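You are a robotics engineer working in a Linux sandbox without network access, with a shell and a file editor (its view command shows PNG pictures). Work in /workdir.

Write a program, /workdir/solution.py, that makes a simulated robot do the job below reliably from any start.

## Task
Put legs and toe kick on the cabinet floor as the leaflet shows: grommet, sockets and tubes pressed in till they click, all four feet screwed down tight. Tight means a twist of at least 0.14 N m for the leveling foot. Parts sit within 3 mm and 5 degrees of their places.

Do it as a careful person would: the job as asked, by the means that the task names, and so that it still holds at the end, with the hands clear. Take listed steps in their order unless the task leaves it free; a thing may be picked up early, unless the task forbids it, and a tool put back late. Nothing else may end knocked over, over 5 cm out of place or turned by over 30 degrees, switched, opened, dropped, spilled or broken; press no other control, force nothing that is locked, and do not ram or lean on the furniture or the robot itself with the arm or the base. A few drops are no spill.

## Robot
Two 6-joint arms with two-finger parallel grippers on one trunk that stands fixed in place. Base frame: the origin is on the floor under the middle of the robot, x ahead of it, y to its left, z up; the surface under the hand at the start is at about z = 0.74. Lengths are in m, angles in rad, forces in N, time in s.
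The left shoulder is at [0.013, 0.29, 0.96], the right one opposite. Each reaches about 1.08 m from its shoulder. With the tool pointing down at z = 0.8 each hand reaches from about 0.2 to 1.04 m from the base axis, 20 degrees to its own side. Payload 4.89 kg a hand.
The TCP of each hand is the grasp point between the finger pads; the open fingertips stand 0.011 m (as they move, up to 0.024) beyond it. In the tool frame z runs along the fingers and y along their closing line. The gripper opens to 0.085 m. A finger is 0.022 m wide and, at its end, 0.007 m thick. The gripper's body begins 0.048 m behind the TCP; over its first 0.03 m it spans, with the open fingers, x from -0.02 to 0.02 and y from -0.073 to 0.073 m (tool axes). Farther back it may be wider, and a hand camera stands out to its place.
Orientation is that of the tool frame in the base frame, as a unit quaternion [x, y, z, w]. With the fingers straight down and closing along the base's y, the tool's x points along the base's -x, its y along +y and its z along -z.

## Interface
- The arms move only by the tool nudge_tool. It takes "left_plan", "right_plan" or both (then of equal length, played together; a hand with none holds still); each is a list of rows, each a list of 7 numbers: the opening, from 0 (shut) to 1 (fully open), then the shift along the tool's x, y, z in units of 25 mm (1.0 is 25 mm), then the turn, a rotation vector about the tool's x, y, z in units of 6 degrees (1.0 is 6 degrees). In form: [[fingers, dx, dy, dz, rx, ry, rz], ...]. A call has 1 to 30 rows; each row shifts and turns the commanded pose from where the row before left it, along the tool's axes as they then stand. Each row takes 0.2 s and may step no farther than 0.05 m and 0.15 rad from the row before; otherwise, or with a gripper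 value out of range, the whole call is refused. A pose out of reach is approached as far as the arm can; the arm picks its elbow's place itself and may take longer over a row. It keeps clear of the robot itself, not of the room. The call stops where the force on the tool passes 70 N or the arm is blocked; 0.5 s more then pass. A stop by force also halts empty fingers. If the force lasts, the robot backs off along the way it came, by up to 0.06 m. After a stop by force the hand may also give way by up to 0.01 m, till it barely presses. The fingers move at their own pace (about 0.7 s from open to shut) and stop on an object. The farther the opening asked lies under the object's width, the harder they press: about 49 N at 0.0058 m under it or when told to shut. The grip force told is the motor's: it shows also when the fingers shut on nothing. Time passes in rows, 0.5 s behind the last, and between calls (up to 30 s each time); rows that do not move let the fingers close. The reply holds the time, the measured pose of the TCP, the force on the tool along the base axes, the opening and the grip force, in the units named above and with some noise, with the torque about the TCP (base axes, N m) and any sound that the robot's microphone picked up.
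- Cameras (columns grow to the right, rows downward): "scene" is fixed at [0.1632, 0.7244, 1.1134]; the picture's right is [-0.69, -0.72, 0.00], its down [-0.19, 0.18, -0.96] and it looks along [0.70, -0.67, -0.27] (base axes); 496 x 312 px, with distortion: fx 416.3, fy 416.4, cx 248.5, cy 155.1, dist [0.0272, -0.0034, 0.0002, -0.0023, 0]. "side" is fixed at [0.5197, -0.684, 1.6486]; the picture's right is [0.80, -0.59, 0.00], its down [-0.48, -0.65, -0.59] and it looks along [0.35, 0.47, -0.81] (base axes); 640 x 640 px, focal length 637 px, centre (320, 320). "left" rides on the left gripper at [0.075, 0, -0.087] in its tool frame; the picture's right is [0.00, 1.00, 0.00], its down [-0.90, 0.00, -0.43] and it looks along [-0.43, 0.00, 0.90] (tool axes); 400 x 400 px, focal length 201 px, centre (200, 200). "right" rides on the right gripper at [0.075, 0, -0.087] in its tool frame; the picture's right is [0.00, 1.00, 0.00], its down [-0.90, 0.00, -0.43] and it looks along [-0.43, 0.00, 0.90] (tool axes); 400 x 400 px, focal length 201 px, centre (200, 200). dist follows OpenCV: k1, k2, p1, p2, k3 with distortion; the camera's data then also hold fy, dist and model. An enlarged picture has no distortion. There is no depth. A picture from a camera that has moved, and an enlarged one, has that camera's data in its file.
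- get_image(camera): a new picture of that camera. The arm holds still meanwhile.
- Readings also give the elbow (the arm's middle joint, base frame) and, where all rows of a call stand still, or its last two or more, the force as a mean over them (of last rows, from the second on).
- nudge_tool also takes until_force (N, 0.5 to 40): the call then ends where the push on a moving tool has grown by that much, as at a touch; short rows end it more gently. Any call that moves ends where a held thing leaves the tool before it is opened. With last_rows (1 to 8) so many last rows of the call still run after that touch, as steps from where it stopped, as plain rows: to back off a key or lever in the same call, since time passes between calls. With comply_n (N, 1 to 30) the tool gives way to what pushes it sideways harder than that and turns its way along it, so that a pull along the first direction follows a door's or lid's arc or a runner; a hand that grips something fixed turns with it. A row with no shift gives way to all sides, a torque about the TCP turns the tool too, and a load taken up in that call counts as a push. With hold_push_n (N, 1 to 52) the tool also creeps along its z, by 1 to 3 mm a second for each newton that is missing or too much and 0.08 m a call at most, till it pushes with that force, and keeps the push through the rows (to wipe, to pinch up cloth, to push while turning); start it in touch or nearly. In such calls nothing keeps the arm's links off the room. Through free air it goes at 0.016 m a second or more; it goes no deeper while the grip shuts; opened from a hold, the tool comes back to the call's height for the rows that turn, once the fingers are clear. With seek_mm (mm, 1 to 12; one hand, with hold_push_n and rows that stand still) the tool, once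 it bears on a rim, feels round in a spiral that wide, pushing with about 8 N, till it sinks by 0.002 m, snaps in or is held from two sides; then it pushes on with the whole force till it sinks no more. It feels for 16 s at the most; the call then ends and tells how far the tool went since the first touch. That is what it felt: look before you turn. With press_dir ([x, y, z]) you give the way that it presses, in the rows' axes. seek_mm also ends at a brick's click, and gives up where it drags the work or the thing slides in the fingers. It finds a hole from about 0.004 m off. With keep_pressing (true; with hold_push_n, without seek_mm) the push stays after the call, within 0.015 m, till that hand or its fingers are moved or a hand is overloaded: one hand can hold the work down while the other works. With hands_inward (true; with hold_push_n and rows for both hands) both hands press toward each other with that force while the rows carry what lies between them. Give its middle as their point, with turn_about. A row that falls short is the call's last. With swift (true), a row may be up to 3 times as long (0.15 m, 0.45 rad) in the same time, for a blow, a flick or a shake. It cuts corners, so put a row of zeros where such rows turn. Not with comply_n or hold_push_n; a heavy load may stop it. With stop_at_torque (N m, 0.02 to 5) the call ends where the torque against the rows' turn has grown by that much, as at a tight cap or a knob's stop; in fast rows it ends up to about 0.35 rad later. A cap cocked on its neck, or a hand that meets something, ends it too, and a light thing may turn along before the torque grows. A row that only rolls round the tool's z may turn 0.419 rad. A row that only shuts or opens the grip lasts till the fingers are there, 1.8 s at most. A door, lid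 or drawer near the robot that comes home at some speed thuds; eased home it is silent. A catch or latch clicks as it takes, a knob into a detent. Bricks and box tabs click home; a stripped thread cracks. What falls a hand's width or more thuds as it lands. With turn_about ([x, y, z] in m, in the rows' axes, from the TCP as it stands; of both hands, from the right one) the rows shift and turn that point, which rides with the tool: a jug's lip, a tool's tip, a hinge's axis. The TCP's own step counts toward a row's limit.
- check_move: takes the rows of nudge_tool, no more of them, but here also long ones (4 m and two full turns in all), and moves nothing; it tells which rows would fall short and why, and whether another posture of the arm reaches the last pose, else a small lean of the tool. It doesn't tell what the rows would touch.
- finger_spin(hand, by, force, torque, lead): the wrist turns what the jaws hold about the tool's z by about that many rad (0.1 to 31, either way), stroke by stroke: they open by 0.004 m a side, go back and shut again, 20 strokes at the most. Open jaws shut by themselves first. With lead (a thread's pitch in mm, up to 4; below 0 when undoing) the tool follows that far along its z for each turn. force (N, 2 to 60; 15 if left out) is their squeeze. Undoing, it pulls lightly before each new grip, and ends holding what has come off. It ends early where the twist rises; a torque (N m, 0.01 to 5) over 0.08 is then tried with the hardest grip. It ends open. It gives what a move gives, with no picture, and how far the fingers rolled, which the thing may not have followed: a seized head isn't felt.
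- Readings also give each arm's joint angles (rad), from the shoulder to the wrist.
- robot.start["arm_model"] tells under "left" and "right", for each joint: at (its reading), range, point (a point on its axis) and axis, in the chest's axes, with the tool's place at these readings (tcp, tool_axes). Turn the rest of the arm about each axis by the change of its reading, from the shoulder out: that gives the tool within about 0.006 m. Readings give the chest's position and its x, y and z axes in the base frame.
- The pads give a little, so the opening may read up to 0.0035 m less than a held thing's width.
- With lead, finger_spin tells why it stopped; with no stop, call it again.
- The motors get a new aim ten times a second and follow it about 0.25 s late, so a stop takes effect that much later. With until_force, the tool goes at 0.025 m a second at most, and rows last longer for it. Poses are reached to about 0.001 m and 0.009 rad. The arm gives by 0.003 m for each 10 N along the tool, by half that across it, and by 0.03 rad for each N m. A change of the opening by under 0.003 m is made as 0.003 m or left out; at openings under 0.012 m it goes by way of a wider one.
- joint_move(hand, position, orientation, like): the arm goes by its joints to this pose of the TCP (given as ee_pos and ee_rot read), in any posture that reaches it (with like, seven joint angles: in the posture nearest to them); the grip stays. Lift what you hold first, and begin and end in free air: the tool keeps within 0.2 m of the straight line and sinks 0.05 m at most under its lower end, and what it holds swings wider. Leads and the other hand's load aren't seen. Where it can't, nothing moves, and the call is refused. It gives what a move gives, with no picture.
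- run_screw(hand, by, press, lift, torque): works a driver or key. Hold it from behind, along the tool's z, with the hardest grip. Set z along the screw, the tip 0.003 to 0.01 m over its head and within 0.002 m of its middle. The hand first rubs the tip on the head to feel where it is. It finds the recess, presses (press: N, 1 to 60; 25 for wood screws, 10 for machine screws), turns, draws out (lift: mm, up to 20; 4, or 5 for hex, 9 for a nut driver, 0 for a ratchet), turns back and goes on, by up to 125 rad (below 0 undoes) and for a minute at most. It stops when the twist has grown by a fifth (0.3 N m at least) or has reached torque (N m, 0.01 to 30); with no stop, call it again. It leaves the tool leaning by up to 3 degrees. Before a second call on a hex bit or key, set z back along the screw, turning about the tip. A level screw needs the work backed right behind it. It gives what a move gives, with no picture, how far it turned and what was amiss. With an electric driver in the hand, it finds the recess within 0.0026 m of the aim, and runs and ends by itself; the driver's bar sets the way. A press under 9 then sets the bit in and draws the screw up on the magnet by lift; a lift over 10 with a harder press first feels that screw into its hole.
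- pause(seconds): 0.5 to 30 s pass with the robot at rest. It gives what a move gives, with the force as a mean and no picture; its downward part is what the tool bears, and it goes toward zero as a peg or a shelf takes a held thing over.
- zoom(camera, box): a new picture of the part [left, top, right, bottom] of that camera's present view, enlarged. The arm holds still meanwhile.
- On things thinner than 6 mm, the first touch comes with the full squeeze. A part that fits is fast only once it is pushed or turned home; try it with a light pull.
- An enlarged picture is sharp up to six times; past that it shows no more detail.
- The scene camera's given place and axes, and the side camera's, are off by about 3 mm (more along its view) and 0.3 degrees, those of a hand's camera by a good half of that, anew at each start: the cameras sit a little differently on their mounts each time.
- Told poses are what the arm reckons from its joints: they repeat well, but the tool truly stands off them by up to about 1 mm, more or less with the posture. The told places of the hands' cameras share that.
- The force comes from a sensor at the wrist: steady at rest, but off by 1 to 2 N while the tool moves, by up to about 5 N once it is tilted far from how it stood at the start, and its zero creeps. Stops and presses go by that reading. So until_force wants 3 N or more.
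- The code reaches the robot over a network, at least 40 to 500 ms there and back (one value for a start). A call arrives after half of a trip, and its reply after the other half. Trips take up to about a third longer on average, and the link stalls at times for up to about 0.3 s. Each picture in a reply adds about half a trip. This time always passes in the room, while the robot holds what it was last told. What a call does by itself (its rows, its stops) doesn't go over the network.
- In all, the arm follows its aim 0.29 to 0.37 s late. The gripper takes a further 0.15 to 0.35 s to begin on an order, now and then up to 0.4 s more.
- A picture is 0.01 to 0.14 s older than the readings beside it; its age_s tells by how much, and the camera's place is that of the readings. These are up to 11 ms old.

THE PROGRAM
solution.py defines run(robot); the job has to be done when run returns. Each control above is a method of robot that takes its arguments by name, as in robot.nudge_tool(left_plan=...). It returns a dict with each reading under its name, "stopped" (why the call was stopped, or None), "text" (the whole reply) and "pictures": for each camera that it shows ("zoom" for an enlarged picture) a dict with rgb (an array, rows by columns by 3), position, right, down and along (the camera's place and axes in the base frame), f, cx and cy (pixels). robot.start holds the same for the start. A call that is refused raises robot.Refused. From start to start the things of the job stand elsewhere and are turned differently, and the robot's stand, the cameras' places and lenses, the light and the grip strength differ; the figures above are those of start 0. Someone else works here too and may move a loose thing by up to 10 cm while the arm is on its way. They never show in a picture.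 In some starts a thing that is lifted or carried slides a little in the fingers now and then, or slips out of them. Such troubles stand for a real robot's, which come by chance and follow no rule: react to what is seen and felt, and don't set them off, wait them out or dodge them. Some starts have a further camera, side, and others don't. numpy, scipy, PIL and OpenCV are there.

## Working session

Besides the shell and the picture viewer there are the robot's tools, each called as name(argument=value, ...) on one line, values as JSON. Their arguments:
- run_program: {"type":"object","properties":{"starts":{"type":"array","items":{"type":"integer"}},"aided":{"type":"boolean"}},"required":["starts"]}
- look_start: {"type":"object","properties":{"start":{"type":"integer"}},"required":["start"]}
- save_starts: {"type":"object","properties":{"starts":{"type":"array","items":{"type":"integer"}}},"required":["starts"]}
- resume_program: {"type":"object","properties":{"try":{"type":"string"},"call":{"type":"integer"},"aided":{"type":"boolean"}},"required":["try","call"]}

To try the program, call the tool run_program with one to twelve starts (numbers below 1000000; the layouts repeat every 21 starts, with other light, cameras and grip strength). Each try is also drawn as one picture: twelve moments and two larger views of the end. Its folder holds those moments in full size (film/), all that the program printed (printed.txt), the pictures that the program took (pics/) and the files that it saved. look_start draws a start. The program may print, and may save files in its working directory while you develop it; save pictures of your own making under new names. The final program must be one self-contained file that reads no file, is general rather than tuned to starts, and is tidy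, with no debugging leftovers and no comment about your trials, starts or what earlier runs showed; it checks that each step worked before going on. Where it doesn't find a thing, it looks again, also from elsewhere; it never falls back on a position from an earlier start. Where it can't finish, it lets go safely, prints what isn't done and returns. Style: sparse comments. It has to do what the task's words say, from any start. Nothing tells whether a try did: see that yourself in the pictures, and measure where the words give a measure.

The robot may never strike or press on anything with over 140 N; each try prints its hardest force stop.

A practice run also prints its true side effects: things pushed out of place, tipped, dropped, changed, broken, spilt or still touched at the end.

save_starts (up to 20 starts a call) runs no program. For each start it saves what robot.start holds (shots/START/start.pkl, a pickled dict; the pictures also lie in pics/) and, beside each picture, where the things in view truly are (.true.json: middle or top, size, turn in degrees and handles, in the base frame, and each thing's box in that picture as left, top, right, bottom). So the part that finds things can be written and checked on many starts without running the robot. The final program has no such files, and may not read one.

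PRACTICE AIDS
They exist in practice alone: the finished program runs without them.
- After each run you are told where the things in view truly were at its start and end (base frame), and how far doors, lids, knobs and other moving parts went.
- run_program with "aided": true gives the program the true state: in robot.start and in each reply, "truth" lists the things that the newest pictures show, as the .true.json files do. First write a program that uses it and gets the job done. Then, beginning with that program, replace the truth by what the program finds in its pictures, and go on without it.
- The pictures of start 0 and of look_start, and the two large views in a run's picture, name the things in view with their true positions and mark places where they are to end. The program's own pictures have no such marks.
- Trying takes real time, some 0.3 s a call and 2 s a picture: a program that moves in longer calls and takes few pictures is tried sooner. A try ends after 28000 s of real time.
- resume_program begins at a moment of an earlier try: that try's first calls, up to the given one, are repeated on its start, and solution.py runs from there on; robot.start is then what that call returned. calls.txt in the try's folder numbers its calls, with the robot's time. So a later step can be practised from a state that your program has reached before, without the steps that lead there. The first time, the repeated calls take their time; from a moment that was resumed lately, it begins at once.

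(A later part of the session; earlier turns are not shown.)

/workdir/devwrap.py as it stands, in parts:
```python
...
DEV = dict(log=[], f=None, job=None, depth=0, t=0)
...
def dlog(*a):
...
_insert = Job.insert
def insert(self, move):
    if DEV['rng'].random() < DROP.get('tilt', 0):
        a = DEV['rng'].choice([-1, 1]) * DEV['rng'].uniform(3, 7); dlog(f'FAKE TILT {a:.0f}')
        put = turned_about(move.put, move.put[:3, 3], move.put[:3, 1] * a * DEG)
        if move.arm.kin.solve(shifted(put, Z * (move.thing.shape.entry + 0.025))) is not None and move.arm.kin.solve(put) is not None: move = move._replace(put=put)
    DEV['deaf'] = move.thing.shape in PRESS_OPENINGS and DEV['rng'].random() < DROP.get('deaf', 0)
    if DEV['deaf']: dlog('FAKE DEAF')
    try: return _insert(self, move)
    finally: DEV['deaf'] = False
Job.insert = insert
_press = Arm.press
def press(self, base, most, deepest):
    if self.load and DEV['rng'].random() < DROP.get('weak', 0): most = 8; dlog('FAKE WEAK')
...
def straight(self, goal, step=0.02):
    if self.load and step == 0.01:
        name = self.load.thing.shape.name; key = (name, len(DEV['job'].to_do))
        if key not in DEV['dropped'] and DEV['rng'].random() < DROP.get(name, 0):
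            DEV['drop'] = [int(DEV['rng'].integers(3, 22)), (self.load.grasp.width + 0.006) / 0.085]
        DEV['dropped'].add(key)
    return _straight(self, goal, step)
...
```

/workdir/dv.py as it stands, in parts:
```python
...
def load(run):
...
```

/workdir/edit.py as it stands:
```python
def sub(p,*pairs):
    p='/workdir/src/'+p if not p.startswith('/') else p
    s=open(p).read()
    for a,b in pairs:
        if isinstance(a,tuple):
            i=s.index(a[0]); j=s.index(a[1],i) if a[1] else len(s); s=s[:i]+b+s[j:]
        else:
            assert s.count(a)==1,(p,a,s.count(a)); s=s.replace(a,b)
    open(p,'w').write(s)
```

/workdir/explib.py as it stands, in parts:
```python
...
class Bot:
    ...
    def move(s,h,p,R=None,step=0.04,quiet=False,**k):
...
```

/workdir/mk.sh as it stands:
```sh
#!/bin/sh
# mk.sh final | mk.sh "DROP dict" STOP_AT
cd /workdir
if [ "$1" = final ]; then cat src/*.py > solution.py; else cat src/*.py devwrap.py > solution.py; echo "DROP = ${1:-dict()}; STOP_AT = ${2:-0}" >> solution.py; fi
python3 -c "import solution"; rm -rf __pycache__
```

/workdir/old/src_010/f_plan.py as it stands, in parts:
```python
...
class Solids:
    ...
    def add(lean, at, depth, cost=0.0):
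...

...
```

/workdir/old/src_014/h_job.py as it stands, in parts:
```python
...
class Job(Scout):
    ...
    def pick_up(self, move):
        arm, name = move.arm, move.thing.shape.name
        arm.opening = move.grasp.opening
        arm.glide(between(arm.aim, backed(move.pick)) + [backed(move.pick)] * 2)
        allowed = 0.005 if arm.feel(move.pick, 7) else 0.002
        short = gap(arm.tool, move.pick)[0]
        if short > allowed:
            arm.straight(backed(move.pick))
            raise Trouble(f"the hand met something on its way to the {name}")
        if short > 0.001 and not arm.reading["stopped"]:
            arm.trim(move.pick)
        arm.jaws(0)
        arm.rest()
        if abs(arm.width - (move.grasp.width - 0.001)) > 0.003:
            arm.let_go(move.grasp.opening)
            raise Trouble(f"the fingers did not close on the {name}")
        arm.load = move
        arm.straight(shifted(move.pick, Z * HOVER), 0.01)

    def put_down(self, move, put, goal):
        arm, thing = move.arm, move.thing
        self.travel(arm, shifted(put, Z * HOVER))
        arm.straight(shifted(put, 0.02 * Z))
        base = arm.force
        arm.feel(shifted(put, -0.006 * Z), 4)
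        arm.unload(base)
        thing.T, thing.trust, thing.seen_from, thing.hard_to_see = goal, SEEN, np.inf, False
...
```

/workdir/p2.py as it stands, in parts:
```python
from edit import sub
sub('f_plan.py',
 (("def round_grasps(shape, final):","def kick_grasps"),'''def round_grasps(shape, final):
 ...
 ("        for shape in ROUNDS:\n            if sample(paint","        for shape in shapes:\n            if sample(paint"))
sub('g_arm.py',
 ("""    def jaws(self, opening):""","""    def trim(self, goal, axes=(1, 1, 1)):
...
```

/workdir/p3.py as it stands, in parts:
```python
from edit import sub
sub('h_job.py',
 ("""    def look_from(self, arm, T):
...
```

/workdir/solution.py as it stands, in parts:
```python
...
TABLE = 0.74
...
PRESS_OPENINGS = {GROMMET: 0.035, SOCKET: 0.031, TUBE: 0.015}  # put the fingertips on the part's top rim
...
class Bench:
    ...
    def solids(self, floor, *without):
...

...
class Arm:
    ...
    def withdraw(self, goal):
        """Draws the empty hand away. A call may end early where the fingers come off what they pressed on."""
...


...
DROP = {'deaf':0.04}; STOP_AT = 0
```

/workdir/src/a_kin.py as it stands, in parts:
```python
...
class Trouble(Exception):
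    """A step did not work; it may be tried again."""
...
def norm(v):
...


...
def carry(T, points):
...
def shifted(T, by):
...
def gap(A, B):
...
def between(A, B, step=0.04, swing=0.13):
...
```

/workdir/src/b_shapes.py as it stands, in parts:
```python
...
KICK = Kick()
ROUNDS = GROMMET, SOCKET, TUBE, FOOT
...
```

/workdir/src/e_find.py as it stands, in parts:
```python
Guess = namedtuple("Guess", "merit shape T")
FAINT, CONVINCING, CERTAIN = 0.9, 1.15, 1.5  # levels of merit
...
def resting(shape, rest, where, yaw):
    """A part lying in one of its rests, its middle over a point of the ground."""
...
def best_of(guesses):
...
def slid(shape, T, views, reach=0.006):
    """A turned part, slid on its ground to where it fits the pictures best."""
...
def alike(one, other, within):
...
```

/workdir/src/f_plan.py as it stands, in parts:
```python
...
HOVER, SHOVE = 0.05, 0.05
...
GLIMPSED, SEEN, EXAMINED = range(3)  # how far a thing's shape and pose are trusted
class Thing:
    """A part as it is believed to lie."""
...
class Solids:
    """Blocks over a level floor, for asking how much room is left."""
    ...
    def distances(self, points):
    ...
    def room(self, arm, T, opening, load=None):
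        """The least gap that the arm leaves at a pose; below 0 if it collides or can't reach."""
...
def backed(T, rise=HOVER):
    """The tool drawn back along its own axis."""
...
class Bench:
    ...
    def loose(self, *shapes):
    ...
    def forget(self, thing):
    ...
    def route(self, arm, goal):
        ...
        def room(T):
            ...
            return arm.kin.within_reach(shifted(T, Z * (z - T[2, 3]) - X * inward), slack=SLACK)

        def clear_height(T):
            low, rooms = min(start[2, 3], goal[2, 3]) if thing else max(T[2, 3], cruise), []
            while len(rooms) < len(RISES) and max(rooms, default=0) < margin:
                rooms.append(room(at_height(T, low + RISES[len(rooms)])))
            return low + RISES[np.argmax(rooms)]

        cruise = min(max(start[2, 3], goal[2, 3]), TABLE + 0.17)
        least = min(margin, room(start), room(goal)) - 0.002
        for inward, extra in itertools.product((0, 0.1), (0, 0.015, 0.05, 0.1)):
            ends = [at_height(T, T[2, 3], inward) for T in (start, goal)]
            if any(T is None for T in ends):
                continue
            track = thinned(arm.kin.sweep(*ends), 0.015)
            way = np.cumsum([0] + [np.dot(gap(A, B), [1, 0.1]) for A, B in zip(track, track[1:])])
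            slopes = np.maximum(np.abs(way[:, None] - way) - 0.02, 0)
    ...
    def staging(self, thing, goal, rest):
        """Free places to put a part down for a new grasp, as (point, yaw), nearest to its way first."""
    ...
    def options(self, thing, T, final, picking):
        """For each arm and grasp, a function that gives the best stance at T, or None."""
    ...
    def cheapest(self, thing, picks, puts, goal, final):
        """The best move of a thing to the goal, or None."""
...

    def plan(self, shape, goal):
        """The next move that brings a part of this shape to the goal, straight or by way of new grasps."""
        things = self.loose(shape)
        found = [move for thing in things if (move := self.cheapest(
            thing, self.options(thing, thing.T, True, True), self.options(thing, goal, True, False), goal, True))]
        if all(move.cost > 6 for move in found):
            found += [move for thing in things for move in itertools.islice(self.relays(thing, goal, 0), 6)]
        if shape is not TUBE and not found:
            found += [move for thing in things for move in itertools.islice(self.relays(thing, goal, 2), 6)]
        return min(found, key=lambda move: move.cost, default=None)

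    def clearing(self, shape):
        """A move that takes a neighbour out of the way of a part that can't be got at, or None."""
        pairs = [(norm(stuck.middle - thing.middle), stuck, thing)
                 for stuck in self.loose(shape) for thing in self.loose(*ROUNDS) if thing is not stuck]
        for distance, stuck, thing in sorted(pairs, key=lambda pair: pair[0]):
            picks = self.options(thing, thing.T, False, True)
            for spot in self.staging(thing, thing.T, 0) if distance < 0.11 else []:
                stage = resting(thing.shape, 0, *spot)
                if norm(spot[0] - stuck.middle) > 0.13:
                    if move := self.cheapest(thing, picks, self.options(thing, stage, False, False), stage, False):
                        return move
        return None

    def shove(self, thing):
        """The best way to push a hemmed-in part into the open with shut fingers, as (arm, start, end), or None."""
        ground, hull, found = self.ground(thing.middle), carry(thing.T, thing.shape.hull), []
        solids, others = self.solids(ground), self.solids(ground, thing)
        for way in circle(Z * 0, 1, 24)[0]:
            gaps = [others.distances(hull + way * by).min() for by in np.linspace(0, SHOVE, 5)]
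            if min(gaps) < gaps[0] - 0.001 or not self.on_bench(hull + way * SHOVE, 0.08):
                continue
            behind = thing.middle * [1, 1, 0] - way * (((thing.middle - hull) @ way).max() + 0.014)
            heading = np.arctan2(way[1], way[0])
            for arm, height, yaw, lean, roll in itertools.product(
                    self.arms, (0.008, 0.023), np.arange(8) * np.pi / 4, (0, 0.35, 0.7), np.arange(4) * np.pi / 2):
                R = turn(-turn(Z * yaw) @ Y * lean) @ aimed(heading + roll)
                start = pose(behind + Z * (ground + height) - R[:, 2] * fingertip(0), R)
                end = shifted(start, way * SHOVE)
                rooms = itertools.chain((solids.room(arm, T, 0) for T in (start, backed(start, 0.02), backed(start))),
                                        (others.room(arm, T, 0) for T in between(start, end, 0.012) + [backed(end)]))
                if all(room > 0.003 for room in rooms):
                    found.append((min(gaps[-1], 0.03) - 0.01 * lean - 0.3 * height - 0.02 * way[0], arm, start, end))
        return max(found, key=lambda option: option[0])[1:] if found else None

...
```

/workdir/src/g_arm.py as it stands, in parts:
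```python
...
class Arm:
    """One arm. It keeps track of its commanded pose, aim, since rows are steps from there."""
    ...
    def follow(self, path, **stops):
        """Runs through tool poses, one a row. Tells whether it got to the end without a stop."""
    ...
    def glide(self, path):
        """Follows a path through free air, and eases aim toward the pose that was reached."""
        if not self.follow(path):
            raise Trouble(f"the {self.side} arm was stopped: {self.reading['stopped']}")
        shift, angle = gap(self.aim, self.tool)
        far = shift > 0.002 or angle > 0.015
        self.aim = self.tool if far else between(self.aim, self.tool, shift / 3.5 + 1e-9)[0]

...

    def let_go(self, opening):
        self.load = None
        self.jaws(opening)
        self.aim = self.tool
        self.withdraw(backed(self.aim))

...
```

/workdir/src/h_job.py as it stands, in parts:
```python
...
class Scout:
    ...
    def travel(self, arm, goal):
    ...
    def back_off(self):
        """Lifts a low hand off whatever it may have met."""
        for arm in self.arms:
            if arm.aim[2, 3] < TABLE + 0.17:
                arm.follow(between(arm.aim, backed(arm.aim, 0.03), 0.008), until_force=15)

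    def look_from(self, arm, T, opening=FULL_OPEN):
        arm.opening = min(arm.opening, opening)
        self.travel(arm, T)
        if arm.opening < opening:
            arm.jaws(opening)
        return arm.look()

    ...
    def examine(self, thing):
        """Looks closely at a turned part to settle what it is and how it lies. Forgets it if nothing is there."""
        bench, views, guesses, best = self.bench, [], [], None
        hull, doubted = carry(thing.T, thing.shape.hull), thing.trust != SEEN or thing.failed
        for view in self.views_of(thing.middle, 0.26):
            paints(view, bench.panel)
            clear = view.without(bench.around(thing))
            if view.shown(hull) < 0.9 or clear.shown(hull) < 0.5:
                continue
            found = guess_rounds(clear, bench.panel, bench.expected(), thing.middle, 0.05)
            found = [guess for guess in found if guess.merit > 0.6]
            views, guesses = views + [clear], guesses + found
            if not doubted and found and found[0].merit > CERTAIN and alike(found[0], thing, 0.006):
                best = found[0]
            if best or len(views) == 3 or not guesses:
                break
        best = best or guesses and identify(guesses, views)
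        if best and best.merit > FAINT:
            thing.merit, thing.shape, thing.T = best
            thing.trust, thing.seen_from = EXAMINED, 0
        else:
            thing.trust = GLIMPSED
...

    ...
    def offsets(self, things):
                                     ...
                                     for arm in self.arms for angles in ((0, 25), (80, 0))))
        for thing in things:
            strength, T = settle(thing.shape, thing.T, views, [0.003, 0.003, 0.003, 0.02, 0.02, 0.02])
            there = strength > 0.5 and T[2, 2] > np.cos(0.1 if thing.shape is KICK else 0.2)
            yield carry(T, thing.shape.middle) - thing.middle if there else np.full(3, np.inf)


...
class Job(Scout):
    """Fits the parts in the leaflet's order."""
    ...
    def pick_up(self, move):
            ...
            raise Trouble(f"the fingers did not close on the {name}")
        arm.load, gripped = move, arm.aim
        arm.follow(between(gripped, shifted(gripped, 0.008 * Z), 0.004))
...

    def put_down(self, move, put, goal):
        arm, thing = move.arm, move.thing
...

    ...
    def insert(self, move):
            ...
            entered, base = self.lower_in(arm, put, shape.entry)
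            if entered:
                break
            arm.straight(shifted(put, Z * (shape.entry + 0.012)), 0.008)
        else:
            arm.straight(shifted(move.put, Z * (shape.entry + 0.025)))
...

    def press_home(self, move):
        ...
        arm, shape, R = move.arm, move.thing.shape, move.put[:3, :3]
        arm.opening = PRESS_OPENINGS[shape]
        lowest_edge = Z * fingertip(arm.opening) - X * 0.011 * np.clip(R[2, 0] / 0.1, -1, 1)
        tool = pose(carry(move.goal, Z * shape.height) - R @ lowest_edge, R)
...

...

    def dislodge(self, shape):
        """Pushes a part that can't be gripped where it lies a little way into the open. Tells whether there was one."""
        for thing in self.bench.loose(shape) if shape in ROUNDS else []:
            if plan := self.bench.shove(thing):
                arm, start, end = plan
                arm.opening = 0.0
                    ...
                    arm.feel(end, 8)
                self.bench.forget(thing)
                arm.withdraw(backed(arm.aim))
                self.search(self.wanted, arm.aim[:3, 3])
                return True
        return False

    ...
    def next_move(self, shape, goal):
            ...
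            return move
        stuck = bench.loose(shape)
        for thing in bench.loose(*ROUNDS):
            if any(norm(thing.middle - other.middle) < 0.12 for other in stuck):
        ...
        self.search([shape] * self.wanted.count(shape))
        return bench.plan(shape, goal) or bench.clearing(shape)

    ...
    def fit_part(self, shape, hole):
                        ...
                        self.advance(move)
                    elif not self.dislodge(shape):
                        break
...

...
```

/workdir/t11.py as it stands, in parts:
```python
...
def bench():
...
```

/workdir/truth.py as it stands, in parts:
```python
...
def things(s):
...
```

```bash
cd /workdir && cp -r src old/src_016 && python3 - <<'E'
from edit import sub
sub('g_arm.py',
("""        shift, angle = gap(self.aim, self.tool)
        far""","""        if norm(self.force) > 15:
            raise Trouble(f"the {self.side} hand met something")
        shift, angle = gap(self.aim, self.tool)
        far"""),
("""    def let_go(self, opening):""",'''    def lift(self, goal, base):
        """Lifts the held part, unless it holds fast against a light pull. Tells whether it came free."""
        gripped, light_pull = self.aim, 9 if self.load.thing.shape is KICK else 3.5
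        self.follow(between(gripped, shifted(gripped, 0.008 * Z), 0.004))
        if (base - self.force)[2] > light_pull:
            self.follow(between(self.aim, gripped, 0.004))
            return False
        self.straight(goal, 0.01)
        return True

    def let_go(self, opening):'''))
sub('f_plan.py',
("""        cruise = min(max""","""        if room(goal) < 0:
            raise Trouble(f"no room for the {arm.side} arm")
        cruise = min(max"""),
("""    def plan(self, shape, goal):""",'''    def in_the_way(self, shape, goal):
        """The loose parts that lie on a seat or over it."""
        swept = np.vstack([carry(goal, shape.hull) + Z * rise for rise in np.linspace(0, shape.entry + 0.025, 4)])
        return [thing for thing in self.loose(*ROUNDS, KICK) if Solids(thing.blocks, 0).distances(swept).min() < 0.008]

    def plan(self, shape, goal):'''),
("""        things = self.loose(shape)
        found""","""        things = [thing for thing in self.loose(shape) if set(self.in_the_way(shape, goal)) <= {thing}]
        found"""),
(("    def clearing(self, shape):","    def shove"),
'''    def clearing(self, shape, goal):
        """A move that takes a part off the seat, or a neighbour away from a part that can't be got at; or None."""
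        tasks = [(0, goal[:3, 3], thing) for thing in self.in_the_way(shape, goal)]
        tasks = tasks or [(norm(stuck.middle - thing.middle), stuck.middle, thing)
                          for stuck in self.loose(shape) for thing in self.loose(*ROUNDS) if thing is not stuck]
        for (distance, point, thing), rest in itertools.product(sorted(tasks, key=lambda task: task[0]), (0, 1)):
            picks = self.options(thing, thing.T, False, True)
            for spot in self.staging(thing, thing.T, rest) if distance < 0.11 else []:
                stage = resting(thing.shape, rest, *spot)
                if norm(spot[0] - point) > 0.13:
                    if move := self.cheapest(thing, picks, self.options(thing, stage, False, False), stage, False):
                        return move
        return None

'''))
sub('h_job.py',
("""                arm.follow(between(arm.aim, backed(arm.aim, 0.03), 0.008), until_force=15)
""","""                arm.follow(between(arm.aim, arm.tool, 0.008))
                arm.follow(between(arm.aim, backed(arm.aim, 0.03), 0.008), until_force=15)
"""),
("""            found = [guess for guess in found if guess.merit > 0.6]
""","""            found.append(slid(thing.shape, thing.T, [clear], 0.003))
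            found = [guess for guess in found if guess.merit > 0.6]
"""),
("""            if not doubted and found and found[0].merit > CERTAIN and alike(found[0], thing, 0.006):
                best = found[0]
""","""            if found and not doubted and (guess := best_of(found)).merit > CERTAIN and alike(guess, thing, 0.006):
                best = guess
"""),
(("        arm.load, gripped = move, arm.aim","    def put_down"),
"""        arm.load = move
        if not arm.lift(shifted(move.pick, Z * HOVER), base):
            shape, hole = self.to_do[0]
            seat = self.bench.seat(shape, hole)
            if thing.shape is shape and norm((thing.T - seat)[:2, 3]) < 0.005:
                thing.T, thing.fitted = seat, True
            arm.let_go(move.grasp.opening)
            raise Trouble(f"the {name} is held fast")

"""),
("""            if entered:
                break
            arm.straight(shifted(put, Z * (shape.entry + 0.012)), 0.008)
""","""            if entered or not arm.lift(shifted(put, Z * (shape.entry + 0.012)), base):
                break
"""),
("""    def dislodge(self, shape):""","    def dislodge(self, things):"),
("""        for thing in self.bench.loose(shape) if shape in ROUNDS else []:
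            if plan := self.bench.shove(thing):
""","""        for thing in things:
            if thing.shape is not KICK and (plan := self.bench.shove(thing)):
"""),
("""        stuck = bench.loose(shape)
""","""        stuck = bench.in_the_way(shape, goal) or bench.loose(shape)
"""),
("bench.clearing(shape)","bench.clearing(shape, goal)"),
("elif not self.dislodge(shape):","elif not self.dislodge(self.bench.in_the_way(shape, goal) or self.bench.loose(shape)):"),
("""            self.bench.forget(thing)
            move.arm.rest(2)
""","""            self.bench.forget(thing)
            if thing.shape is not KICK and norm((move.arm.aim - move.put)[:2, 3]) < 0.02:
                self.bench.things.append(Thing(Guess(CERTAIN, thing.shape, move.goal), GLIMPSED))
            move.arm.rest(2)
"""))
sub('/workdir/devwrap.py',
("    if self.load and step == 0.01:\n","    if self.load and step == 0.01 and not DEV.get('inserting'):\n"),
("    try: return _insert(self, move)\n    finally: DEV['deaf'] = False\n","    DEV['inserting'] = True\n    try: return _insert(self, move)\n    finally: DEV['deaf'] = DEV['inserting'] = False\n"),
("_press = Arm.press\n","""_lower_in = Job.lower_in
def lower_in(self, arm, put, entry):
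    key = (len(self.to_do), 'late')
    if key not in DEV['dropped'] and DEV['rng2'].random() < DROP.get('late', 0):
        DEV['dropped'].add(key); dlog('FAKE LATE')
        arm.straight(shifted(put, Z * (entry + DEV['rng2'].uniform(-0.002, 0.02)) + np.r_[DEV['rng2'].normal(0, 0.002, 2), 0] * DEV['rng2'].choice([0, 0, 1, 5])), 0.008)
        DEV['drop'] = [0, (arm.load.grasp.width + 0.006) / 0.085]; arm.follow([arm.aim] * 2)
    DEV['dropped'].add(key)
    return _lower_in(self, arm, put, entry)
Job.lower_in = lower_in
_press = Arm.press
"""))
E
./mk.sh final; python3 fake.py | cut -c1-200; timeout 400 python3 t24.py 016_start100 016_start111 2>&1 | cut -c1-200 | grep -c "no " ; grep -n "dislodge\|def next_move" devwrap.py | cut -c1-120
```

```text
undefined set()
unused {'_'}
attrs never read set()
attrs unknown {'_replace'}
long lines []
0
142:def next_move(self, shape, goal):
148:trace(Job, 'dislodge', after=lambda j, r, s: r)
```

```bash
cd /workdir && python3 - <<'E'
from edit import sub
sub('h_job.py',
("""        arm.opening = min(arm.opening, opening)
        self.travel(arm, T)
""","""        if arm.opening > opening or self.bench and self.bench.solids(TABLE).room(arm, T, arm.opening) < 0.008:
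            arm.opening = opening
        self.travel(arm, T)
"""),
("""        arm.opening = PRESS_OPENINGS[shape]
""","""        arm.withdraw(backed(arm.aim, 0.025))
        arm.opening = PRESS_OPENINGS[shape]
"""))
E
./mk.sh final; python3 fake.py | cut -c1-200 | tail -1; ./mk.sh "{'toe kick':0.3,'late':0.22,'deaf':0.07,'tilt':0.1,'weak':0.05,'move':0.04}"; tail -1 solution.py
```

```text
long lines []
DROP = {'toe kick':0.3,'late':0.22,'deaf':0.07,'tilt':0.1,'weak':0.05,'move':0.04}; STOP_AT = 0
```

run_program(starts=[112,113,114,115,116,117,118,119,120,106,109,10], aided=true)

```text
start 112: the program ran to its end; ended at 2003 s after 908 calls; force stops 0; side effects: none; picture: runs/017_start112/film.png
truly, at the start (base frame, m): toe kick board middle [0.777, 0.312, 0.785], turned -9.0 degrees; pipe grommet middle [0.651, -0.318, 0.751], turned 42.0 degrees; leg socket middle [0.654, -0.219, 0.759], turned -67.0 degrees; leg socket middle [0.771, -0.328, 0.759], turned -107.0 degrees; leg socket middle [0.879, -0.309, 0.759], turned -3.0 degrees; leg socket middle [1.002, -0.387, 0.759], turned -122.0 degrees; leg tube middle [0.737, -0.447, 0.755], turned -67.0 degrees; leg tube middle [0.814, -0.204, 0.755], turned 172.0 degrees; leg tube middle [0.981, -0.187, 0.755], turned 85.0 degrees; leg tube middle [0.959, -0.539, 0.755], turned 149.0 degrees; leveling foot middle [0.741, 0.422, 0.758], turned 87.0 degrees; leveling foot middle [0.632, 0.106, 0.758], turned -129.0 degrees; leveling foot middle [1.002, 0.21, 0.758], turned -22.0 degrees; leveling foot middle [0.958, 0.517, 0.758], turned -7.0 degrees; cabinet floor panel middle [0.825, 0.0, 0.749], turned -90.0 degrees; slotted rest middle [0.773, 0.286, 0.754], turned -9.0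 degrees
truly, at the end (base frame, m): toe kick board middle [0.757, -0.001, 0.795], turned -90.0 degrees; pipe grommet middle [0.835, -0.001, 0.757], turned 62.0 degrees; leg socket middle [0.9, 0.114, 0.766], turned -8.0 degrees; leg socket middle [0.77, 0.114, 0.766], turned -78.0 degrees; leg socket middle [0.9, -0.116, 0.766], turned 8.0 degrees; leg socket middle [0.77, -0.116, 0.766], turned -112.0 degrees; leg tube middle [0.9, 0.114, 0.807], turned -146.0 degrees; leg tube middle [0.77, 0.114, 0.807], turned -40.0 degrees; leg tube middle [0.77, -0.116, 0.807], turned -155.0 degrees; leg tube middle [0.9, -0.116, 0.807], turned -79.0 degrees; leveling foot middle [0.9, 0.114, 0.848], turned 66.0 degrees; leveling foot middle [0.9, -0.116, 0.848], turned -148.0 degrees; leveling foot middle [0.77, -0.116, 0.848], turned -51.0 degrees; leveling foot middle [0.77, 0.114, 0.848], turned -27.0 degrees; slotted rest middle [0.773, 0.286, 0.754], turned -8.0 degrees
Trying again: the socket did not click.
Trying again: the socket is held fast.
left to do 0 time 2003.1 cpu 212

start 113: the program ran to its end; ended at 2920 s after 1205 calls; force stops 0; side effects: none; picture: runs/017_start113/film.png
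truly, at the start (base frame, m): toe kick board middle [0.802, 0.241, 0.785], turned 5.0 degrees; pipe grommet middle [0.886, -0.259, 0.751], turned 165.0 degrees; leg socket middle [0.862, -0.364, 0.759], turned 114.0 degrees; leg socket middle [0.652, -0.086, 0.759], turned 95.0 degrees; leg socket middle [0.715, -0.264, 0.759], turned 115.0 degrees; leg socket middle [0.967, -0.403, 0.759], turned 175.0 degrees; leg tube middle [0.662, -0.369, 0.755], turned 9.0 degrees; leg tube middle [0.785, -0.354, 0.755], turned 94.0 degrees; leg tube middle [0.649, -0.511, 0.755], turned 95.0 degrees; leg tube middle [0.827, -0.468, 0.755], turned 140.0 degrees; leveling foot middle [0.64, 0.366, 0.758], turned 5.0 degrees; leveling foot middle [0.775, 0.342, 0.758], turned -91.0 degrees; leveling foot middle [0.758, 0.448, 0.758], turned -5.0 degrees; leveling foot middle [1.059, 0.249, 0.758], turned 38.0 degrees; slotted rest middle [0.804, 0.215, 0.754], turned 5.0 degrees; cabinet floor panel middle [0.825, -0.05, 0.749], turned -90.0 degrees
truly, at the end (base frame, m): toe kick board middle [0.756, -0.05, 0.795], turned -90.0 degrees; pipe grommet middle [0.834, -0.05, 0.757], turned 134.0 degrees; leg socket middle [0.899, -0.165, 0.766], turned 123.0 degrees; leg socket middle [0.898, 0.065, 0.766], turned 115.0 degrees; leg socket middle [0.768, 0.065, 0.766], turned 65.0 degrees; leg socket middle [0.769, -0.165, 0.766], turned -165.0 degrees; leg tube middle [0.899, -0.165, 0.807], turned -168.0 degrees; leg tube middle [0.768, 0.065, 0.807], turned -149.0 degrees; leg tube middle [0.769, -0.165, 0.807], turned -169.0 degrees; leg tube middle [0.898, 0.065, 0.807], turned -111.0 degrees; leveling foot middle [0.899, -0.165, 0.848], turned -34.0 degrees; leveling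 foot middle [0.898, 0.065, 0.848], turned -140.0 degrees; leveling foot middle [0.745, 0.081, 0.852], turned -23.0 degrees; leveling foot middle [0.831, -0.002, 0.781], turned 82.0 degrees; slotted rest middle [0.787, 0.292, 0.754], turned 45.0 degrees
Trying again: the socket did not click.
Trying again: the socket is held fast.
Trying again: the tube did not click.
Trying again: the tube is held fast.
Looking again: the toe kick slipped out of the fingers.
Looking again: the toe kick slipped out of the fingers.
FAILED toe kick 0 no toe kick could be brought to its place
Looking again: the foot slipped out of the fingers.
Trying again: the foot did not come tight.
Trying again: the foot did not come tight.
FAILED foot 3 no clear way for the right arm
Stopped: no clear way for the right arm.
Not done: the foot at the front left.
Not done: the foot at the front right.
left to do 2 time 2919.4 cpu 342

start 114: the program ran to its end; ended at 1671 s after 760 calls; force stops 1, the hardest at 70 N; side effects: none; picture: runs/017_start114/film.png
truly, at the start (base frame, m): toe kick board middle [0.805, 0.321, 0.785], turned 0.0 degrees; pipe grommet middle [0.953, -0.269, 0.751], turned -118.0 degrees; leg socket middle [0.643, -0.089, 0.759], turned 39.0 degrees; leg socket middle [0.65, 0.036, 0.759], turned 40.0 degrees; leg socket middle [0.841, -0.314, 0.759], turned -113.0 degrees; leg socket middle [0.695, -0.396, 0.759], turned 128.0 degrees; leg tube middle [0.811, -0.388, 0.755], turned 175.0 degrees; leg tube middle [0.68, -0.285, 0.755], turned 155.0 degrees; leg tube middle [0.839, -0.174, 0.755], turned 45.0 degrees; leg tube middle [1.048, -0.43, 0.755], turned 156.0 degrees; leveling foot middle [0.914, 0.522, 0.758], turned 100.0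 degrees; leveling foot middle [0.761, 0.43, 0.758], turned -124.0 degrees; leveling foot middle [0.881, 0.414, 0.758], turned 126.0 degrees; leveling foot middle [0.656, 0.51, 0.758], turned -115.0 degrees; slotted rest middle [0.805, 0.295, 0.754], turned 0.0 degrees; cabinet floor panel middle [0.825, 0.05, 0.749], turned -90.0 degrees
truly, at the end (base frame, m): toe kick board middle [0.757, 0.05, 0.795], turned -90.0 degrees; pipe grommet middle [0.835, 0.05, 0.757], turned -87.0 degrees; leg socket middle [0.77, 0.165, 0.766], turned 49.0 degrees; leg socket middle [0.9, 0.165, 0.766], turned 50.0 degrees; leg socket middle [0.77, -0.065, 0.766], turned -90.0 degrees; leg socket middle [0.9, -0.065, 0.766], turned 152.0 degrees; leg tube middle [0.9, -0.065, 0.807], turned -80.0 degrees; leg tube middle [0.9, 0.165, 0.807], turned -110.0 degrees; leg tube middle [0.77, -0.065, 0.807], turned -150.0 degrees; leg tube middle [0.77, 0.165, 0.807], turned -70.0 degrees; leveling foot middle [0.77, -0.065, 0.848], turned 50.0 degrees; leveling foot middle [0.77, 0.165, 0.848], turned -144.0 degrees; leveling foot middle [0.9, 0.165, 0.848], turned 105.0 degrees; leveling foot middle [0.9, -0.065, 0.848], turned -165.0 degrees; slotted rest middle [0.805, 0.295, 0.754], turned 0.0 degrees
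Looking again: the grommet slipped out of the fingers.
left to do 0 time 1670.5 cpu 194

start 115: the program ran to its end; ended at 2089 s after 838 calls; force stops 0; side effects: none; picture: runs/017_start115/film.png
truly, at the start (base frame, m): toe kick board middle [0.797, 0.145, 0.785], turned -7.0 degrees; pipe grommet middle [0.975, -0.469, 0.751], turned 75.0 degrees; leg socket middle [0.755, -0.516, 0.759], turned -137.0 degrees; leg socket middle [0.7, -0.336, 0.759], turned 86.0 degrees; leg socket middle [0.65, -0.234, 0.759], turned -124.0 degrees; leg socket middle [0.903, -0.313, 0.759], turned 115.0 degrees; leg tube middle [0.651, -0.135, 0.755], turned 33.0 degrees; leg tube middle [0.673, -0.476, 0.755], turned -106.0 degrees; leg tube middle [0.973, -0.582, 0.755], turned -143.0 degrees; leg tube middle [0.842, -0.407, 0.755], turned 167.0 degrees; leveling foot middle [0.822, 0.373, 0.758], turned 26.0 degrees; leveling foot middle [0.94, 0.304, 0.758], turned 87.0 degrees; leveling foot middle [0.77, 0.249, 0.758], turned -101.0 degrees; leveling foot middle [1.013, 0.237, 0.758], turned 86.0 degrees; slotted rest middle [0.794, 0.119, 0.754], turned -7.0 degrees; cabinet floor panel middle [0.825, -0.1, 0.749], turned -90.0 degrees
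truly, at the end (base frame, m): toe kick board middle [0.757, -0.1, 0.795], turned -90.0 degrees; pipe grommet middle [0.835, -0.1, 0.757], turned -58.0 degrees; leg socket middle [0.9, -0.215, 0.766], turned -115.0 degrees; leg socket middle [0.77, 0.015, 0.766], turned 102.0 degrees; leg socket middle [0.9, 0.015, 0.766], turned -136.0 degrees; leg socket middle [0.77, -0.215, 0.766], turned 103.0 degrees; leg tube middle [0.77, 0.015, 0.807], turned -160.0 degrees; leg tube middle [0.77, -0.215, 0.807], turned -170.0 degrees; leg tube middle [0.9, 0.015, 0.807], turned 125.0 degrees; leg tube middle [0.9, -0.215, 0.807], turned -81.0 degrees; leveling foot middle [0.77, 0.015, 0.848], turned -4.0 degrees; leveling foot middle [0.9, 0.015, 0.848], turned 67.0 degrees; leveling foot middle [0.77, -0.215, 0.848], turned -131.0 degrees; leveling foot middle [0.9, -0.215, 0.848], turned 46.0 degrees
Trying again: the grommet did not click.
Looking again: the socket slipped out of the fingers.
Looking again: the tube slipped out of the fingers.
left to do 0 time 2089.0 cpu 241

start 116: the program ran to its end; ended at 1832 s after 857 calls; force stops 0; side effects: none; picture: runs/017_start116/film.png
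truly, at the start (base frame, m): toe kick board middle [0.814, 0.332, 0.785], turned 10.0 degrees; pipe grommet middle [0.788, -0.271, 0.751], turned 123.0 degrees; leg socket middle [0.648, -0.192, 0.759], turned -42.0 degrees; leg socket middle [0.752, -0.184, 0.759], turned -96.0 degrees; leg socket middle [0.952, -0.281, 0.759], turned -36.0 degrees; leg socket middle [0.941, -0.193, 0.759], turned -171.0 degrees; leg tube middle [0.766, -0.429, 0.755], turned -158.0 degrees; leg tube middle [0.912, -0.49, 0.755], turned 179.0 degrees; leg tube middle [0.667, -0.4, 0.754], turned -165.0 degrees; leg tube middle [0.675, -0.335, 0.754], turned 86.0 degrees; leveling foot middle [0.65, 0.093, 0.758], turned -118.0 degrees; leveling foot middle [0.726, 0.535, 0.758], turned -90.0 degrees; leveling foot middle [0.651, 0.211, 0.758], turned -87.0 degrees; leveling foot middle [1.079, 0.399, 0.758], turned 18.0 degrees; slotted rest middle [0.819, 0.306, 0.754], turned 10.0 degrees; cabinet floor panel middle [0.826, 0.05, 0.749], turned -90.0 degrees
truly, at the end (base frame, m): toe kick board middle [0.757, 0.049, 0.795], turned -90.0 degrees; pipe grommet middle [0.836, 0.05, 0.757], turned 46.0 degrees; leg socket middle [0.901, 0.165, 0.766], turned -12.0 degrees; leg socket middle [0.9, -0.065, 0.766], turned -104.0 degrees; leg socket middle [0.771, 0.165, 0.766], turned -6.0 degrees; leg socket middle [0.77, -0.065, 0.766], turned -161.0 degrees; leg tube middle [0.901, 0.165, 0.807], turned -128.0 degrees; leg tube middle [0.9, -0.065, 0.807], turned -79.0 degrees; leg tube middle [0.771, 0.165, 0.807], turned -138.0 degrees; leg tube middle [0.77, -0.065, 0.807], turned -175.0 degrees; leveling foot middle [0.9, -0.065, 0.848], turned -138.0 degrees; leveling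 foot middle [0.901, 0.165, 0.848], turned -120.0 degrees; leveling foot middle [0.771, 0.165, 0.848], turned -88.0 degrees; leveling foot middle [0.77, -0.065, 0.848], turned 18.0 degrees; slotted rest middle [0.819, 0.306, 0.754], turned 10.0 degrees
Looking again: the grommet slipped out of the fingers.
left to do 0 time 1831.8 cpu 193

start 117: the program ran to its end; ended at 2064 s after 960 calls; force stops 0; side effects: none; picture: runs/017_start117/film.png
truly, at the start (base frame, m): toe kick board middle [0.783, 0.193, 0.785], turned 4.0 degrees; pipe grommet middle [0.818, -0.543, 0.751], turned 83.0 degrees; leg socket middle [0.638, -0.223, 0.759], turned 86.0 degrees; leg socket middle [0.805, -0.339, 0.759], turned -107.0 degrees; leg socket middle [0.937, -0.449, 0.759], turned -20.0 degrees; leg socket middle [1.073, -0.374, 0.759], turned -73.0 degrees; leg tube middle [0.7, -0.538, 0.755], turned 13.0 degrees; leg tube middle [0.677, -0.323, 0.755], turned 59.0 degrees; leg tube middle [1.054, -0.298, 0.755], turned -9.0 degrees; leg tube middle [0.839, -0.464, 0.755], turned 158.0 degrees; leveling foot middle [0.651, 0.32, 0.758], turned -34.0 degrees; leveling foot middle [0.839, 0.426, 0.758], turned -62.0 degrees; leveling foot middle [0.87, 0.32, 0.758], turned 45.0 degrees; leveling foot middle [1.043, 0.314, 0.758], turned 145.0 degrees; slotted rest middle [0.784, 0.167, 0.754], turned 4.0 degrees; cabinet floor panel middle [0.825, -0.05, 0.749], turned -90.0 degrees
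truly, at the end (base frame, m): toe kick board middle [0.757, -0.05, 0.795], turned -90.0 degrees; pipe grommet middle [0.834, -0.049, 0.757], turned 137.0 degrees; leg socket middle [0.9, 0.065, 0.766], turned 116.0 degrees; leg socket middle [0.77, 0.065, 0.766], turned -75.0 degrees; leg socket middle [0.9, -0.165, 0.766], turned 1.0 degrees; leg socket middle [0.77, -0.165, 0.766], turned -62.0 degrees; leg tube middle [0.9, 0.065, 0.807], turned -161.0 degrees; leg tube middle [0.9, -0.165, 0.807], turned -171.0 degrees; leg tube middle [0.77, -0.165, 0.807], turned 175.0 degrees; leg tube middle [0.77, 0.065, 0.807], turned 11.0 degrees; leveling foot middle [0.9, -0.165, 0.848], turned -64.0 degrees; leveling foot middle [0.9, 0.065, 0.848], turned -82.0 degrees; leveling foot middle [0.77, 0.065, 0.848], turned -77.0 degrees; leveling foot middle [0.77, -0.165, 0.848], turned 115.0 degrees
Trying again: the grommet did not click.
Trying again: the grommet is held fast.
Looking again: the socket slipped out of the fingers.
Looking again: the tube slipped out of the fingers.
Looking again: the foot slipped out of the fingers.
left to do 0 time 2064.1 cpu 220

start 118: the program ran to its end; ended at 2199 s after 872 calls; force stops 0; side effects: none; picture: runs/017_start118/film.png
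truly, at the start (base frame, m): toe kick board middle [0.781, 0.199, 0.785], turned 4.0 degrees; pipe grommet middle [0.835, -0.386, 0.751], turned 168.0 degrees; leg socket middle [0.64, -0.447, 0.759], turned -13.0 degrees; leg socket middle [0.665, -0.264, 0.759], turned 175.0 degrees; leg socket middle [0.859, -0.285, 0.759], turned 130.0 degrees; leg socket middle [1.016, -0.238, 0.759], turned 84.0 degrees; leg tube middle [0.736, -0.512, 0.755], turned 126.0 degrees; leg tube middle [0.921, -0.472, 0.755], turned -35.0 degrees; leg tube middle [0.616, -0.324, 0.755], turned -174.0 degrees; leg tube middle [0.944, -0.366, 0.755], turned 10.0 degrees; leveling foot middle [0.94, 0.381, 0.758], turned 23.0 degrees; leveling foot middle [0.855, 0.319, 0.758], turned -75.0 degrees; leveling foot middle [0.842, 0.445, 0.758], turned -61.0 degrees; leveling foot middle [1.004, 0.26, 0.758], turned 31.0 degrees; slotted rest middle [0.783, 0.173, 0.754], turned 4.0 degrees
truly, at the end (base frame, m): toe kick board middle [0.757, -0.05, 0.795], turned -90.0 degrees; pipe grommet middle [0.835, -0.05, 0.757], turned -162.0 degrees; leg socket middle [0.77, 0.065, 0.766], turned 35.0 degrees; leg socket middle [0.9, 0.065, 0.766], turned -116.0 degrees; leg socket middle [0.9, -0.165, 0.766], turned 142.0 degrees; leg socket middle [0.77, -0.165, 0.766], turned 84.0 degrees; leg tube middle [0.9, 0.065, 0.807], turned -160.0 degrees; leg tube middle [0.77, -0.165, 0.807], turned -160.0 degrees; leg tube middle [0.9, -0.165, 0.807], turned -155.0 degrees; leg tube middle [0.77, 0.065, 0.807], turned -138.0 degrees; leveling foot middle [0.77, -0.165, 0.848], turned -17.0 degrees; leveling foot middle [0.77, 0.065, 0.848], turned -95.0 degrees; leveling foot middle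 [0.9, 0.065, 0.848], turned -81.0 degrees; leveling foot middle [0.9, -0.165, 0.848], turned 1.0 degrees
Trying again: the socket did not click.
Trying again: the socket is held fast.
left to do 0 time 2199.0 cpu 216

start 119: the program ran to its end; ended at 1845 s after 824 calls; force stops 0; side effects: none; picture: runs/017_start119/film.png
truly, at the start (base frame, m): toe kick board middle [0.798, 0.194, 0.785], turned 4.0 degrees; pipe grommet middle [0.777, -0.516, 0.751], turned 100.0 degrees; leg socket middle [0.915, -0.315, 0.759], turned 99.0 degrees; leg socket middle [0.691, -0.286, 0.759], turned 84.0 degrees; leg socket middle [0.648, -0.153, 0.759], turned -103.0 degrees; leg socket middle [1.01, -0.284, 0.759], turned 68.0 degrees; leg tube middle [0.803, -0.285, 0.755], turned -8.0 degrees; leg tube middle [0.639, -0.357, 0.755], turned -171.0 degrees; leg tube middle [0.956, -0.409, 0.755], turned -87.0 degrees; leg tube middle [0.74, -0.418, 0.755], turned -79.0 degrees; leveling foot middle [0.631, 0.317, 0.758], turned -65.0 degrees; leveling foot middle [0.826, 0.306, 0.758], turned -172.0 degrees; leveling foot middle [0.73, 0.422, 0.758], turned -79.0 degrees; leveling foot middle [0.988, 0.392, 0.758], turned -127.0 degrees; slotted rest middle [0.8, 0.168, 0.754], turned 4.0 degrees
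truly, at the end (base frame, m): toe kick board middle [0.757, -0.049, 0.795], turned -90.0 degrees; pipe grommet middle [0.835, -0.05, 0.757], turned 133.0 degrees; leg socket middle [0.9, -0.165, 0.766], turned 109.0 degrees; leg socket middle [0.77, 0.065, 0.766], turned 94.0 degrees; leg socket middle [0.9, 0.065, 0.766], turned -83.0 degrees; leg socket middle [0.77, -0.165, 0.766], turned 80.0 degrees; leg tube middle [0.77, -0.165, 0.807], turned -159.0 degrees; leg tube middle [0.9, -0.165, 0.807], turned -80.0 degrees; leg tube middle [0.77, 0.065, 0.807], turned -157.0 degrees; leg tube middle [0.9, 0.065, 0.807], turned -160.0 degrees; leveling foot middle [0.9, -0.165, 0.848], turned -105.0 degrees; leveling foot middle [0.9, 0.065, 0.848], turned 178.0 degrees; leveling foot middle [0.77, 0.065, 0.848], turned -109.0 degrees; leveling foot middle [0.77, -0.165, 0.848], turned -167.0 degrees
Trying again: the socket did not click.
Trying again: the socket is held fast.
left to do 0 time 1844.7 cpu 212

start 120: the program ran to its end; ended at 2219 s after 984 calls; force stops 0; side effects: none; picture: runs/017_start120/film.png
truly, at the start (base frame, m): toe kick board middle [0.791, 0.3, 0.785], turned 6.0 degrees; pipe grommet middle [0.669, -0.503, 0.751], turned 79.0 degrees; leg socket middle [0.826, -0.411, 0.759], turned -65.0 degrees; leg socket middle [0.64, -0.405, 0.759], turned 176.0 degrees; leg socket middle [0.826, -0.274, 0.759], turned -162.0 degrees; leg socket middle [1.062, -0.292, 0.759], turned 170.0 degrees; leg tube middle [0.725, -0.301, 0.755], turned -110.0 degrees; leg tube middle [0.661, 0.037, 0.755], turned 123.0 degrees; leg tube middle [1.0, -0.128, 0.755], turned 76.0 degrees; leg tube middle [0.95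, -0.363, 0.755], turned -148.0 degrees; leveling foot middle [0.743, 0.544, 0.758], turned 70.0 degrees; leveling foot middle [0.797, 0.456, 0.758], turned 119.0 degrees; leveling foot middle [1.049, 0.388, 0.758], turned -132.0 degrees; leveling foot middle [0.964, 0.493, 0.758], turned 39.0 degrees; slotted rest middle [0.794, 0.274, 0.754], turned 6.0 degrees; cabinet floor panel middle [0.825, 0.0, 0.749], turned -90.0 degrees
truly, at the end (base frame, m): toe kick board middle [0.757, -0.001, 0.795], turned -90.0 degrees; pipe grommet middle [0.835, 0.0, 0.757], turned 128.0 degrees; leg socket middle [0.9, 0.115, 0.766], turned -34.0 degrees; leg socket middle [0.77, 0.115, 0.766], turned -148.0 degrees; leg socket middle [0.9, -0.115, 0.766], turned -151.0 degrees; leg socket middle [0.77, -0.115, 0.766], turned 170.0 degrees; leg tube middle [0.9, -0.115, 0.807], turned -170.0 degrees; leg tube middle [0.77, 0.115, 0.807], turned -151.0 degrees; leg tube middle [0.77, -0.115, 0.807], turned -164.0 degrees; leg tube middle [0.9, 0.115, 0.807], turned -100.0 degrees; leveling foot middle [0.9, 0.115, 0.848], turned 42.0 degrees; leveling foot middle [0.9, -0.115, 0.848], turned 79.0 degrees; leveling foot middle [0.822, 0.183, 0.767], turned 20.0 degrees; leveling foot middle [0.77, 0.115, 0.848], turned 75.0 degrees; slotted rest middle [0.793, 0.275, 0.754], turned 7.0 degrees
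Trying again: the grommet did not click.
Trying again: the grommet is held fast.
Trying again: the tube did not click.
Trying again: the tube is held fast.
Trying again: the tube did not click.
Trying again: the tube is held fast.
Looking again: the toe kick slipped out of the fingers.
Looking again: the foot slipped out of the fingers.
Looking again: the foot slipped out of the fingers.
FAILED foot 4 no clear way for the left arm
Stopped: no clear way for the left arm.
Not done: the foot at the front right.
left to do 1 time 2219.1 cpu 348

start 106: the program ran to its end; ended at 1950 s after 923 calls; force stops 0; side effects: none; picture: runs/017_start106/film.png
truly, at the start (base frame, m): toe kick board middle [0.877, 0.244, 0.785], turned -1.0 degrees; pipe grommet middle [0.831, -0.573, 0.751], turned -158.0 degrees; leg socket middle [0.744, -0.551, 0.759], turned -119.0 degrees; leg socket middle [0.656, -0.05, 0.759], turned 178.0 degrees; leg socket middle [0.842, -0.285, 0.759], turned 44.0 degrees; leg socket middle [1.031, -0.433, 0.759], turned -85.0 degrees; leg tube middle [0.713, -0.284, 0.755], turned 20.0 degrees; leg tube middle [0.906, -0.459, 0.755], turned -70.0 degrees; leg tube middle [0.68, -0.423, 0.755], turned 175.0 degrees; leg tube middle [0.798, -0.395, 0.755], turned -139.0 degrees; leveling foot middle [0.656, 0.071, 0.758], turned 11.0 degrees; leveling foot middle [0.674, 0.438, 0.758], turned -55.0 degrees; leveling foot middle [0.893, 0.34, 0.758], turned -142.0 degrees; leveling foot middle [0.665, 0.277, 0.758], turned 89.0 degrees; cabinet floor panel middle [0.825, -0.05, 0.749], turned -90.0 degrees
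truly, at the end (base frame, m): toe kick board middle [0.758, -0.05, 0.795], turned -90.0 degrees; pipe grommet middle [0.835, -0.05, 0.757], turned -127.0 degrees; leg socket middle [0.901, 0.065, 0.766], turned -74.0 degrees; leg socket middle [0.771, 0.065, 0.766], turned -165.0 degrees; leg socket middle [0.9, -0.165, 0.766], turned 54.0 degrees; leg socket middle [0.77, -0.165, 0.766], turned -86.0 degrees; leg tube middle [0.9, -0.165, 0.807], turned -158.0 degrees; leg tube middle [0.77, -0.165, 0.807], turned 179.0 degrees; leg tube middle [0.771, 0.065, 0.807], turned -50.0 degrees; leg tube middle [0.901, 0.065, 0.807], turned -160.0 degrees; leveling foot middle [0.9, -0.165, 0.848], turned -8.0 degrees; leveling foot middle [0.771, 0.065, 0.848], turned -84.0 degrees; leveling foot middle [0.901, 0.065, 0.848], turned -152.0 degrees; leveling foot middle [0.982, 0.03, 0.758], turned 110.0 degrees
Looking again: the socket slipped out of the fingers.
Looking again: the socket slipped out of the fingers.
Looking again: the foot slipped out of the fingers.
FAILED foot 4 no foot could be brought to its place
left to do 0 time 1949.8 cpu 257

start 109: the program ran to its end; ended at 4328 s after 1937 calls; force stops 0; side effects: none; picture: runs/017_start109/film.png
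truly, at the start (base frame, m): toe kick board middle [0.856, 0.253, 0.785], turned -2.0 degrees; pipe grommet middle [0.924, -0.507, 0.751], turned -48.0 degrees; leg socket middle [0.662, -0.428, 0.759], turned -68.0 degrees; leg socket middle [0.81, -0.271, 0.759], turned -95.0 degrees; leg socket middle [0.703, -0.126, 0.759], turned 156.0 degrees; leg socket middle [0.891, -0.343, 0.759], turned 85.0 degrees; leg tube middle [0.681, -0.317, 0.755], turned 105.0 degrees; leg tube middle [0.761, -0.352, 0.755], turned -22.0 degrees; leg tube middle [0.771, -0.403, 0.755], turned -36.0 degrees; leg tube middle [0.929, -0.245, 0.755], turned 138.0 degrees; leveling foot middle [0.806, 0.498, 0.758], turned -166.0 degrees; leveling foot middle [0.704, 0.347, 0.758], turned -165.0 degrees; leveling foot middle [0.985, 0.345, 0.758], turned -24.0 degrees; leveling foot middle [0.975, 0.508, 0.758], turned 39.0 degrees; slotted rest middle [0.855, 0.227, 0.754], turned -2.0 degrees; cabinet floor panel middle [0.875, 0.0, 0.749], turned -90.0 degrees
truly, at the end (base frame, m): toe kick board middle [0.807, -0.001, 0.795], turned -90.0 degrees; pipe grommet middle [0.884, -0.001, 0.757], turned -4.0 degrees; leg socket middle [0.82, 0.114, 0.766], turned -28.0 degrees; leg socket middle [0.949, -0.116, 0.766], turned -86.0 degrees; leg socket middle [0.95, 0.114, 0.766], turned 169.0 degrees; leg socket middle [0.819, -0.116, 0.766], turned 95.0 degrees; leg tube middle [0.949, -0.116, 0.807], turned -170.0 degrees; leg tube middle [0.819, -0.116, 0.807], turned -171.0 degrees; leg tube middle [0.82, 0.114, 0.807], turned -139.0 degrees; leg tube middle [0.95, 0.114, 0.807], turned -160.0 degrees; leveling foot middle [0.826, -0.043, 0.781], turned 157.0 degrees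; leveling foot middle [0.949, -0.116, 0.848], turned 155.0 degrees; leveling foot middle [0.95, 0.114, 0.848], turned -34.0 degrees; leveling foot middle [0.82, 0.114, 0.848], turned 85.0 degrees
Trying again: the fingers did not close on the grommet.
Looking again: the socket slipped out of the fingers.
Trying again: the foot did not come tight.
Trying again: the foot did not come tight.
Trying again: the hand met something on its way to the foot.
Looking again: the foot slipped out of the fingers.
FAILED foot 4 no foot could be brought to its place
left to do 0 time 4327.4 cpu 449

start 10: the program ran to its end; ended at 1954 s after 997 calls; force stops 0; side effects: none; picture: runs/017_start10/film.png
truly, at the start (base frame, m): toe kick board middle [0.797, 0.146, 0.785], turned -7.0 degrees; pipe grommet middle [0.975, -0.469, 0.751], turned 75.0 degrees; leg socket middle [0.755, -0.515, 0.759], turned -137.0 degrees; leg socket middle [0.7, -0.336, 0.759], turned 86.0 degrees; leg socket middle [0.65, -0.234, 0.759], turned -124.0 degrees; leg socket middle [0.904, -0.313, 0.759], turned 115.0 degrees; leg tube middle [0.651, -0.134, 0.755], turned 33.0 degrees; leg tube middle [0.673, -0.476, 0.755], turned -106.0 degrees; leg tube middle [0.973, -0.581, 0.755], turned -143.0 degrees; leg tube middle [0.842, -0.406, 0.755], turned 167.0 degrees; leveling foot middle [0.822, 0.373, 0.758], turned 26.0 degrees; leveling foot middle [0.94, 0.304, 0.758], turned 87.0 degrees; leveling foot middle [0.77, 0.249, 0.758], turned -101.0 degrees; leveling foot middle [1.013, 0.237, 0.758], turned 86.0 degrees; slotted rest middle [0.794, 0.12, 0.754], turned -7.0 degrees; cabinet floor panel middle [0.825, -0.1, 0.749], turned -90.0 degrees
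truly, at the end (base frame, m): toe kick board middle [0.756, -0.102, 0.795], turned -90.0 degrees; pipe grommet middle [0.835, -0.1, 0.757], turned 95.0 degrees; leg socket middle [0.9, -0.216, 0.766], turned -117.0 degrees; leg socket middle [0.77, 0.015, 0.766], turned 103.0 degrees; leg socket middle [0.9, 0.014, 0.766], turned -135.0 degrees; leg socket middle [0.77, -0.215, 0.766], turned 65.0 degrees; leg tube middle [0.77, 0.015, 0.807], turned -160.0 degrees; leg tube middle [0.9, -0.216, 0.807], turned -180.0 degrees; leg tube middle [0.9, 0.014, 0.807], turned -160.0 degrees; leg tube middle [0.77, -0.215, 0.807], turned 88.0 degrees; leveling foot middle [0.9, -0.216, 0.848], turned -24.0 degrees; leveling foot middle [0.77, 0.015, 0.848], turned 66.0 degrees; leveling foot middle [0.9, 0.014, 0.848], turned -117.0 degrees; leveling foot middle [0.77, -0.215, 0.848], turned 68.0 degrees
Trying again: the tube did not click.
Trying again: the tube is held fast.
Trying again: the foot would not go into its seat.
left to do 0 time 1953.8 cpu 216
```

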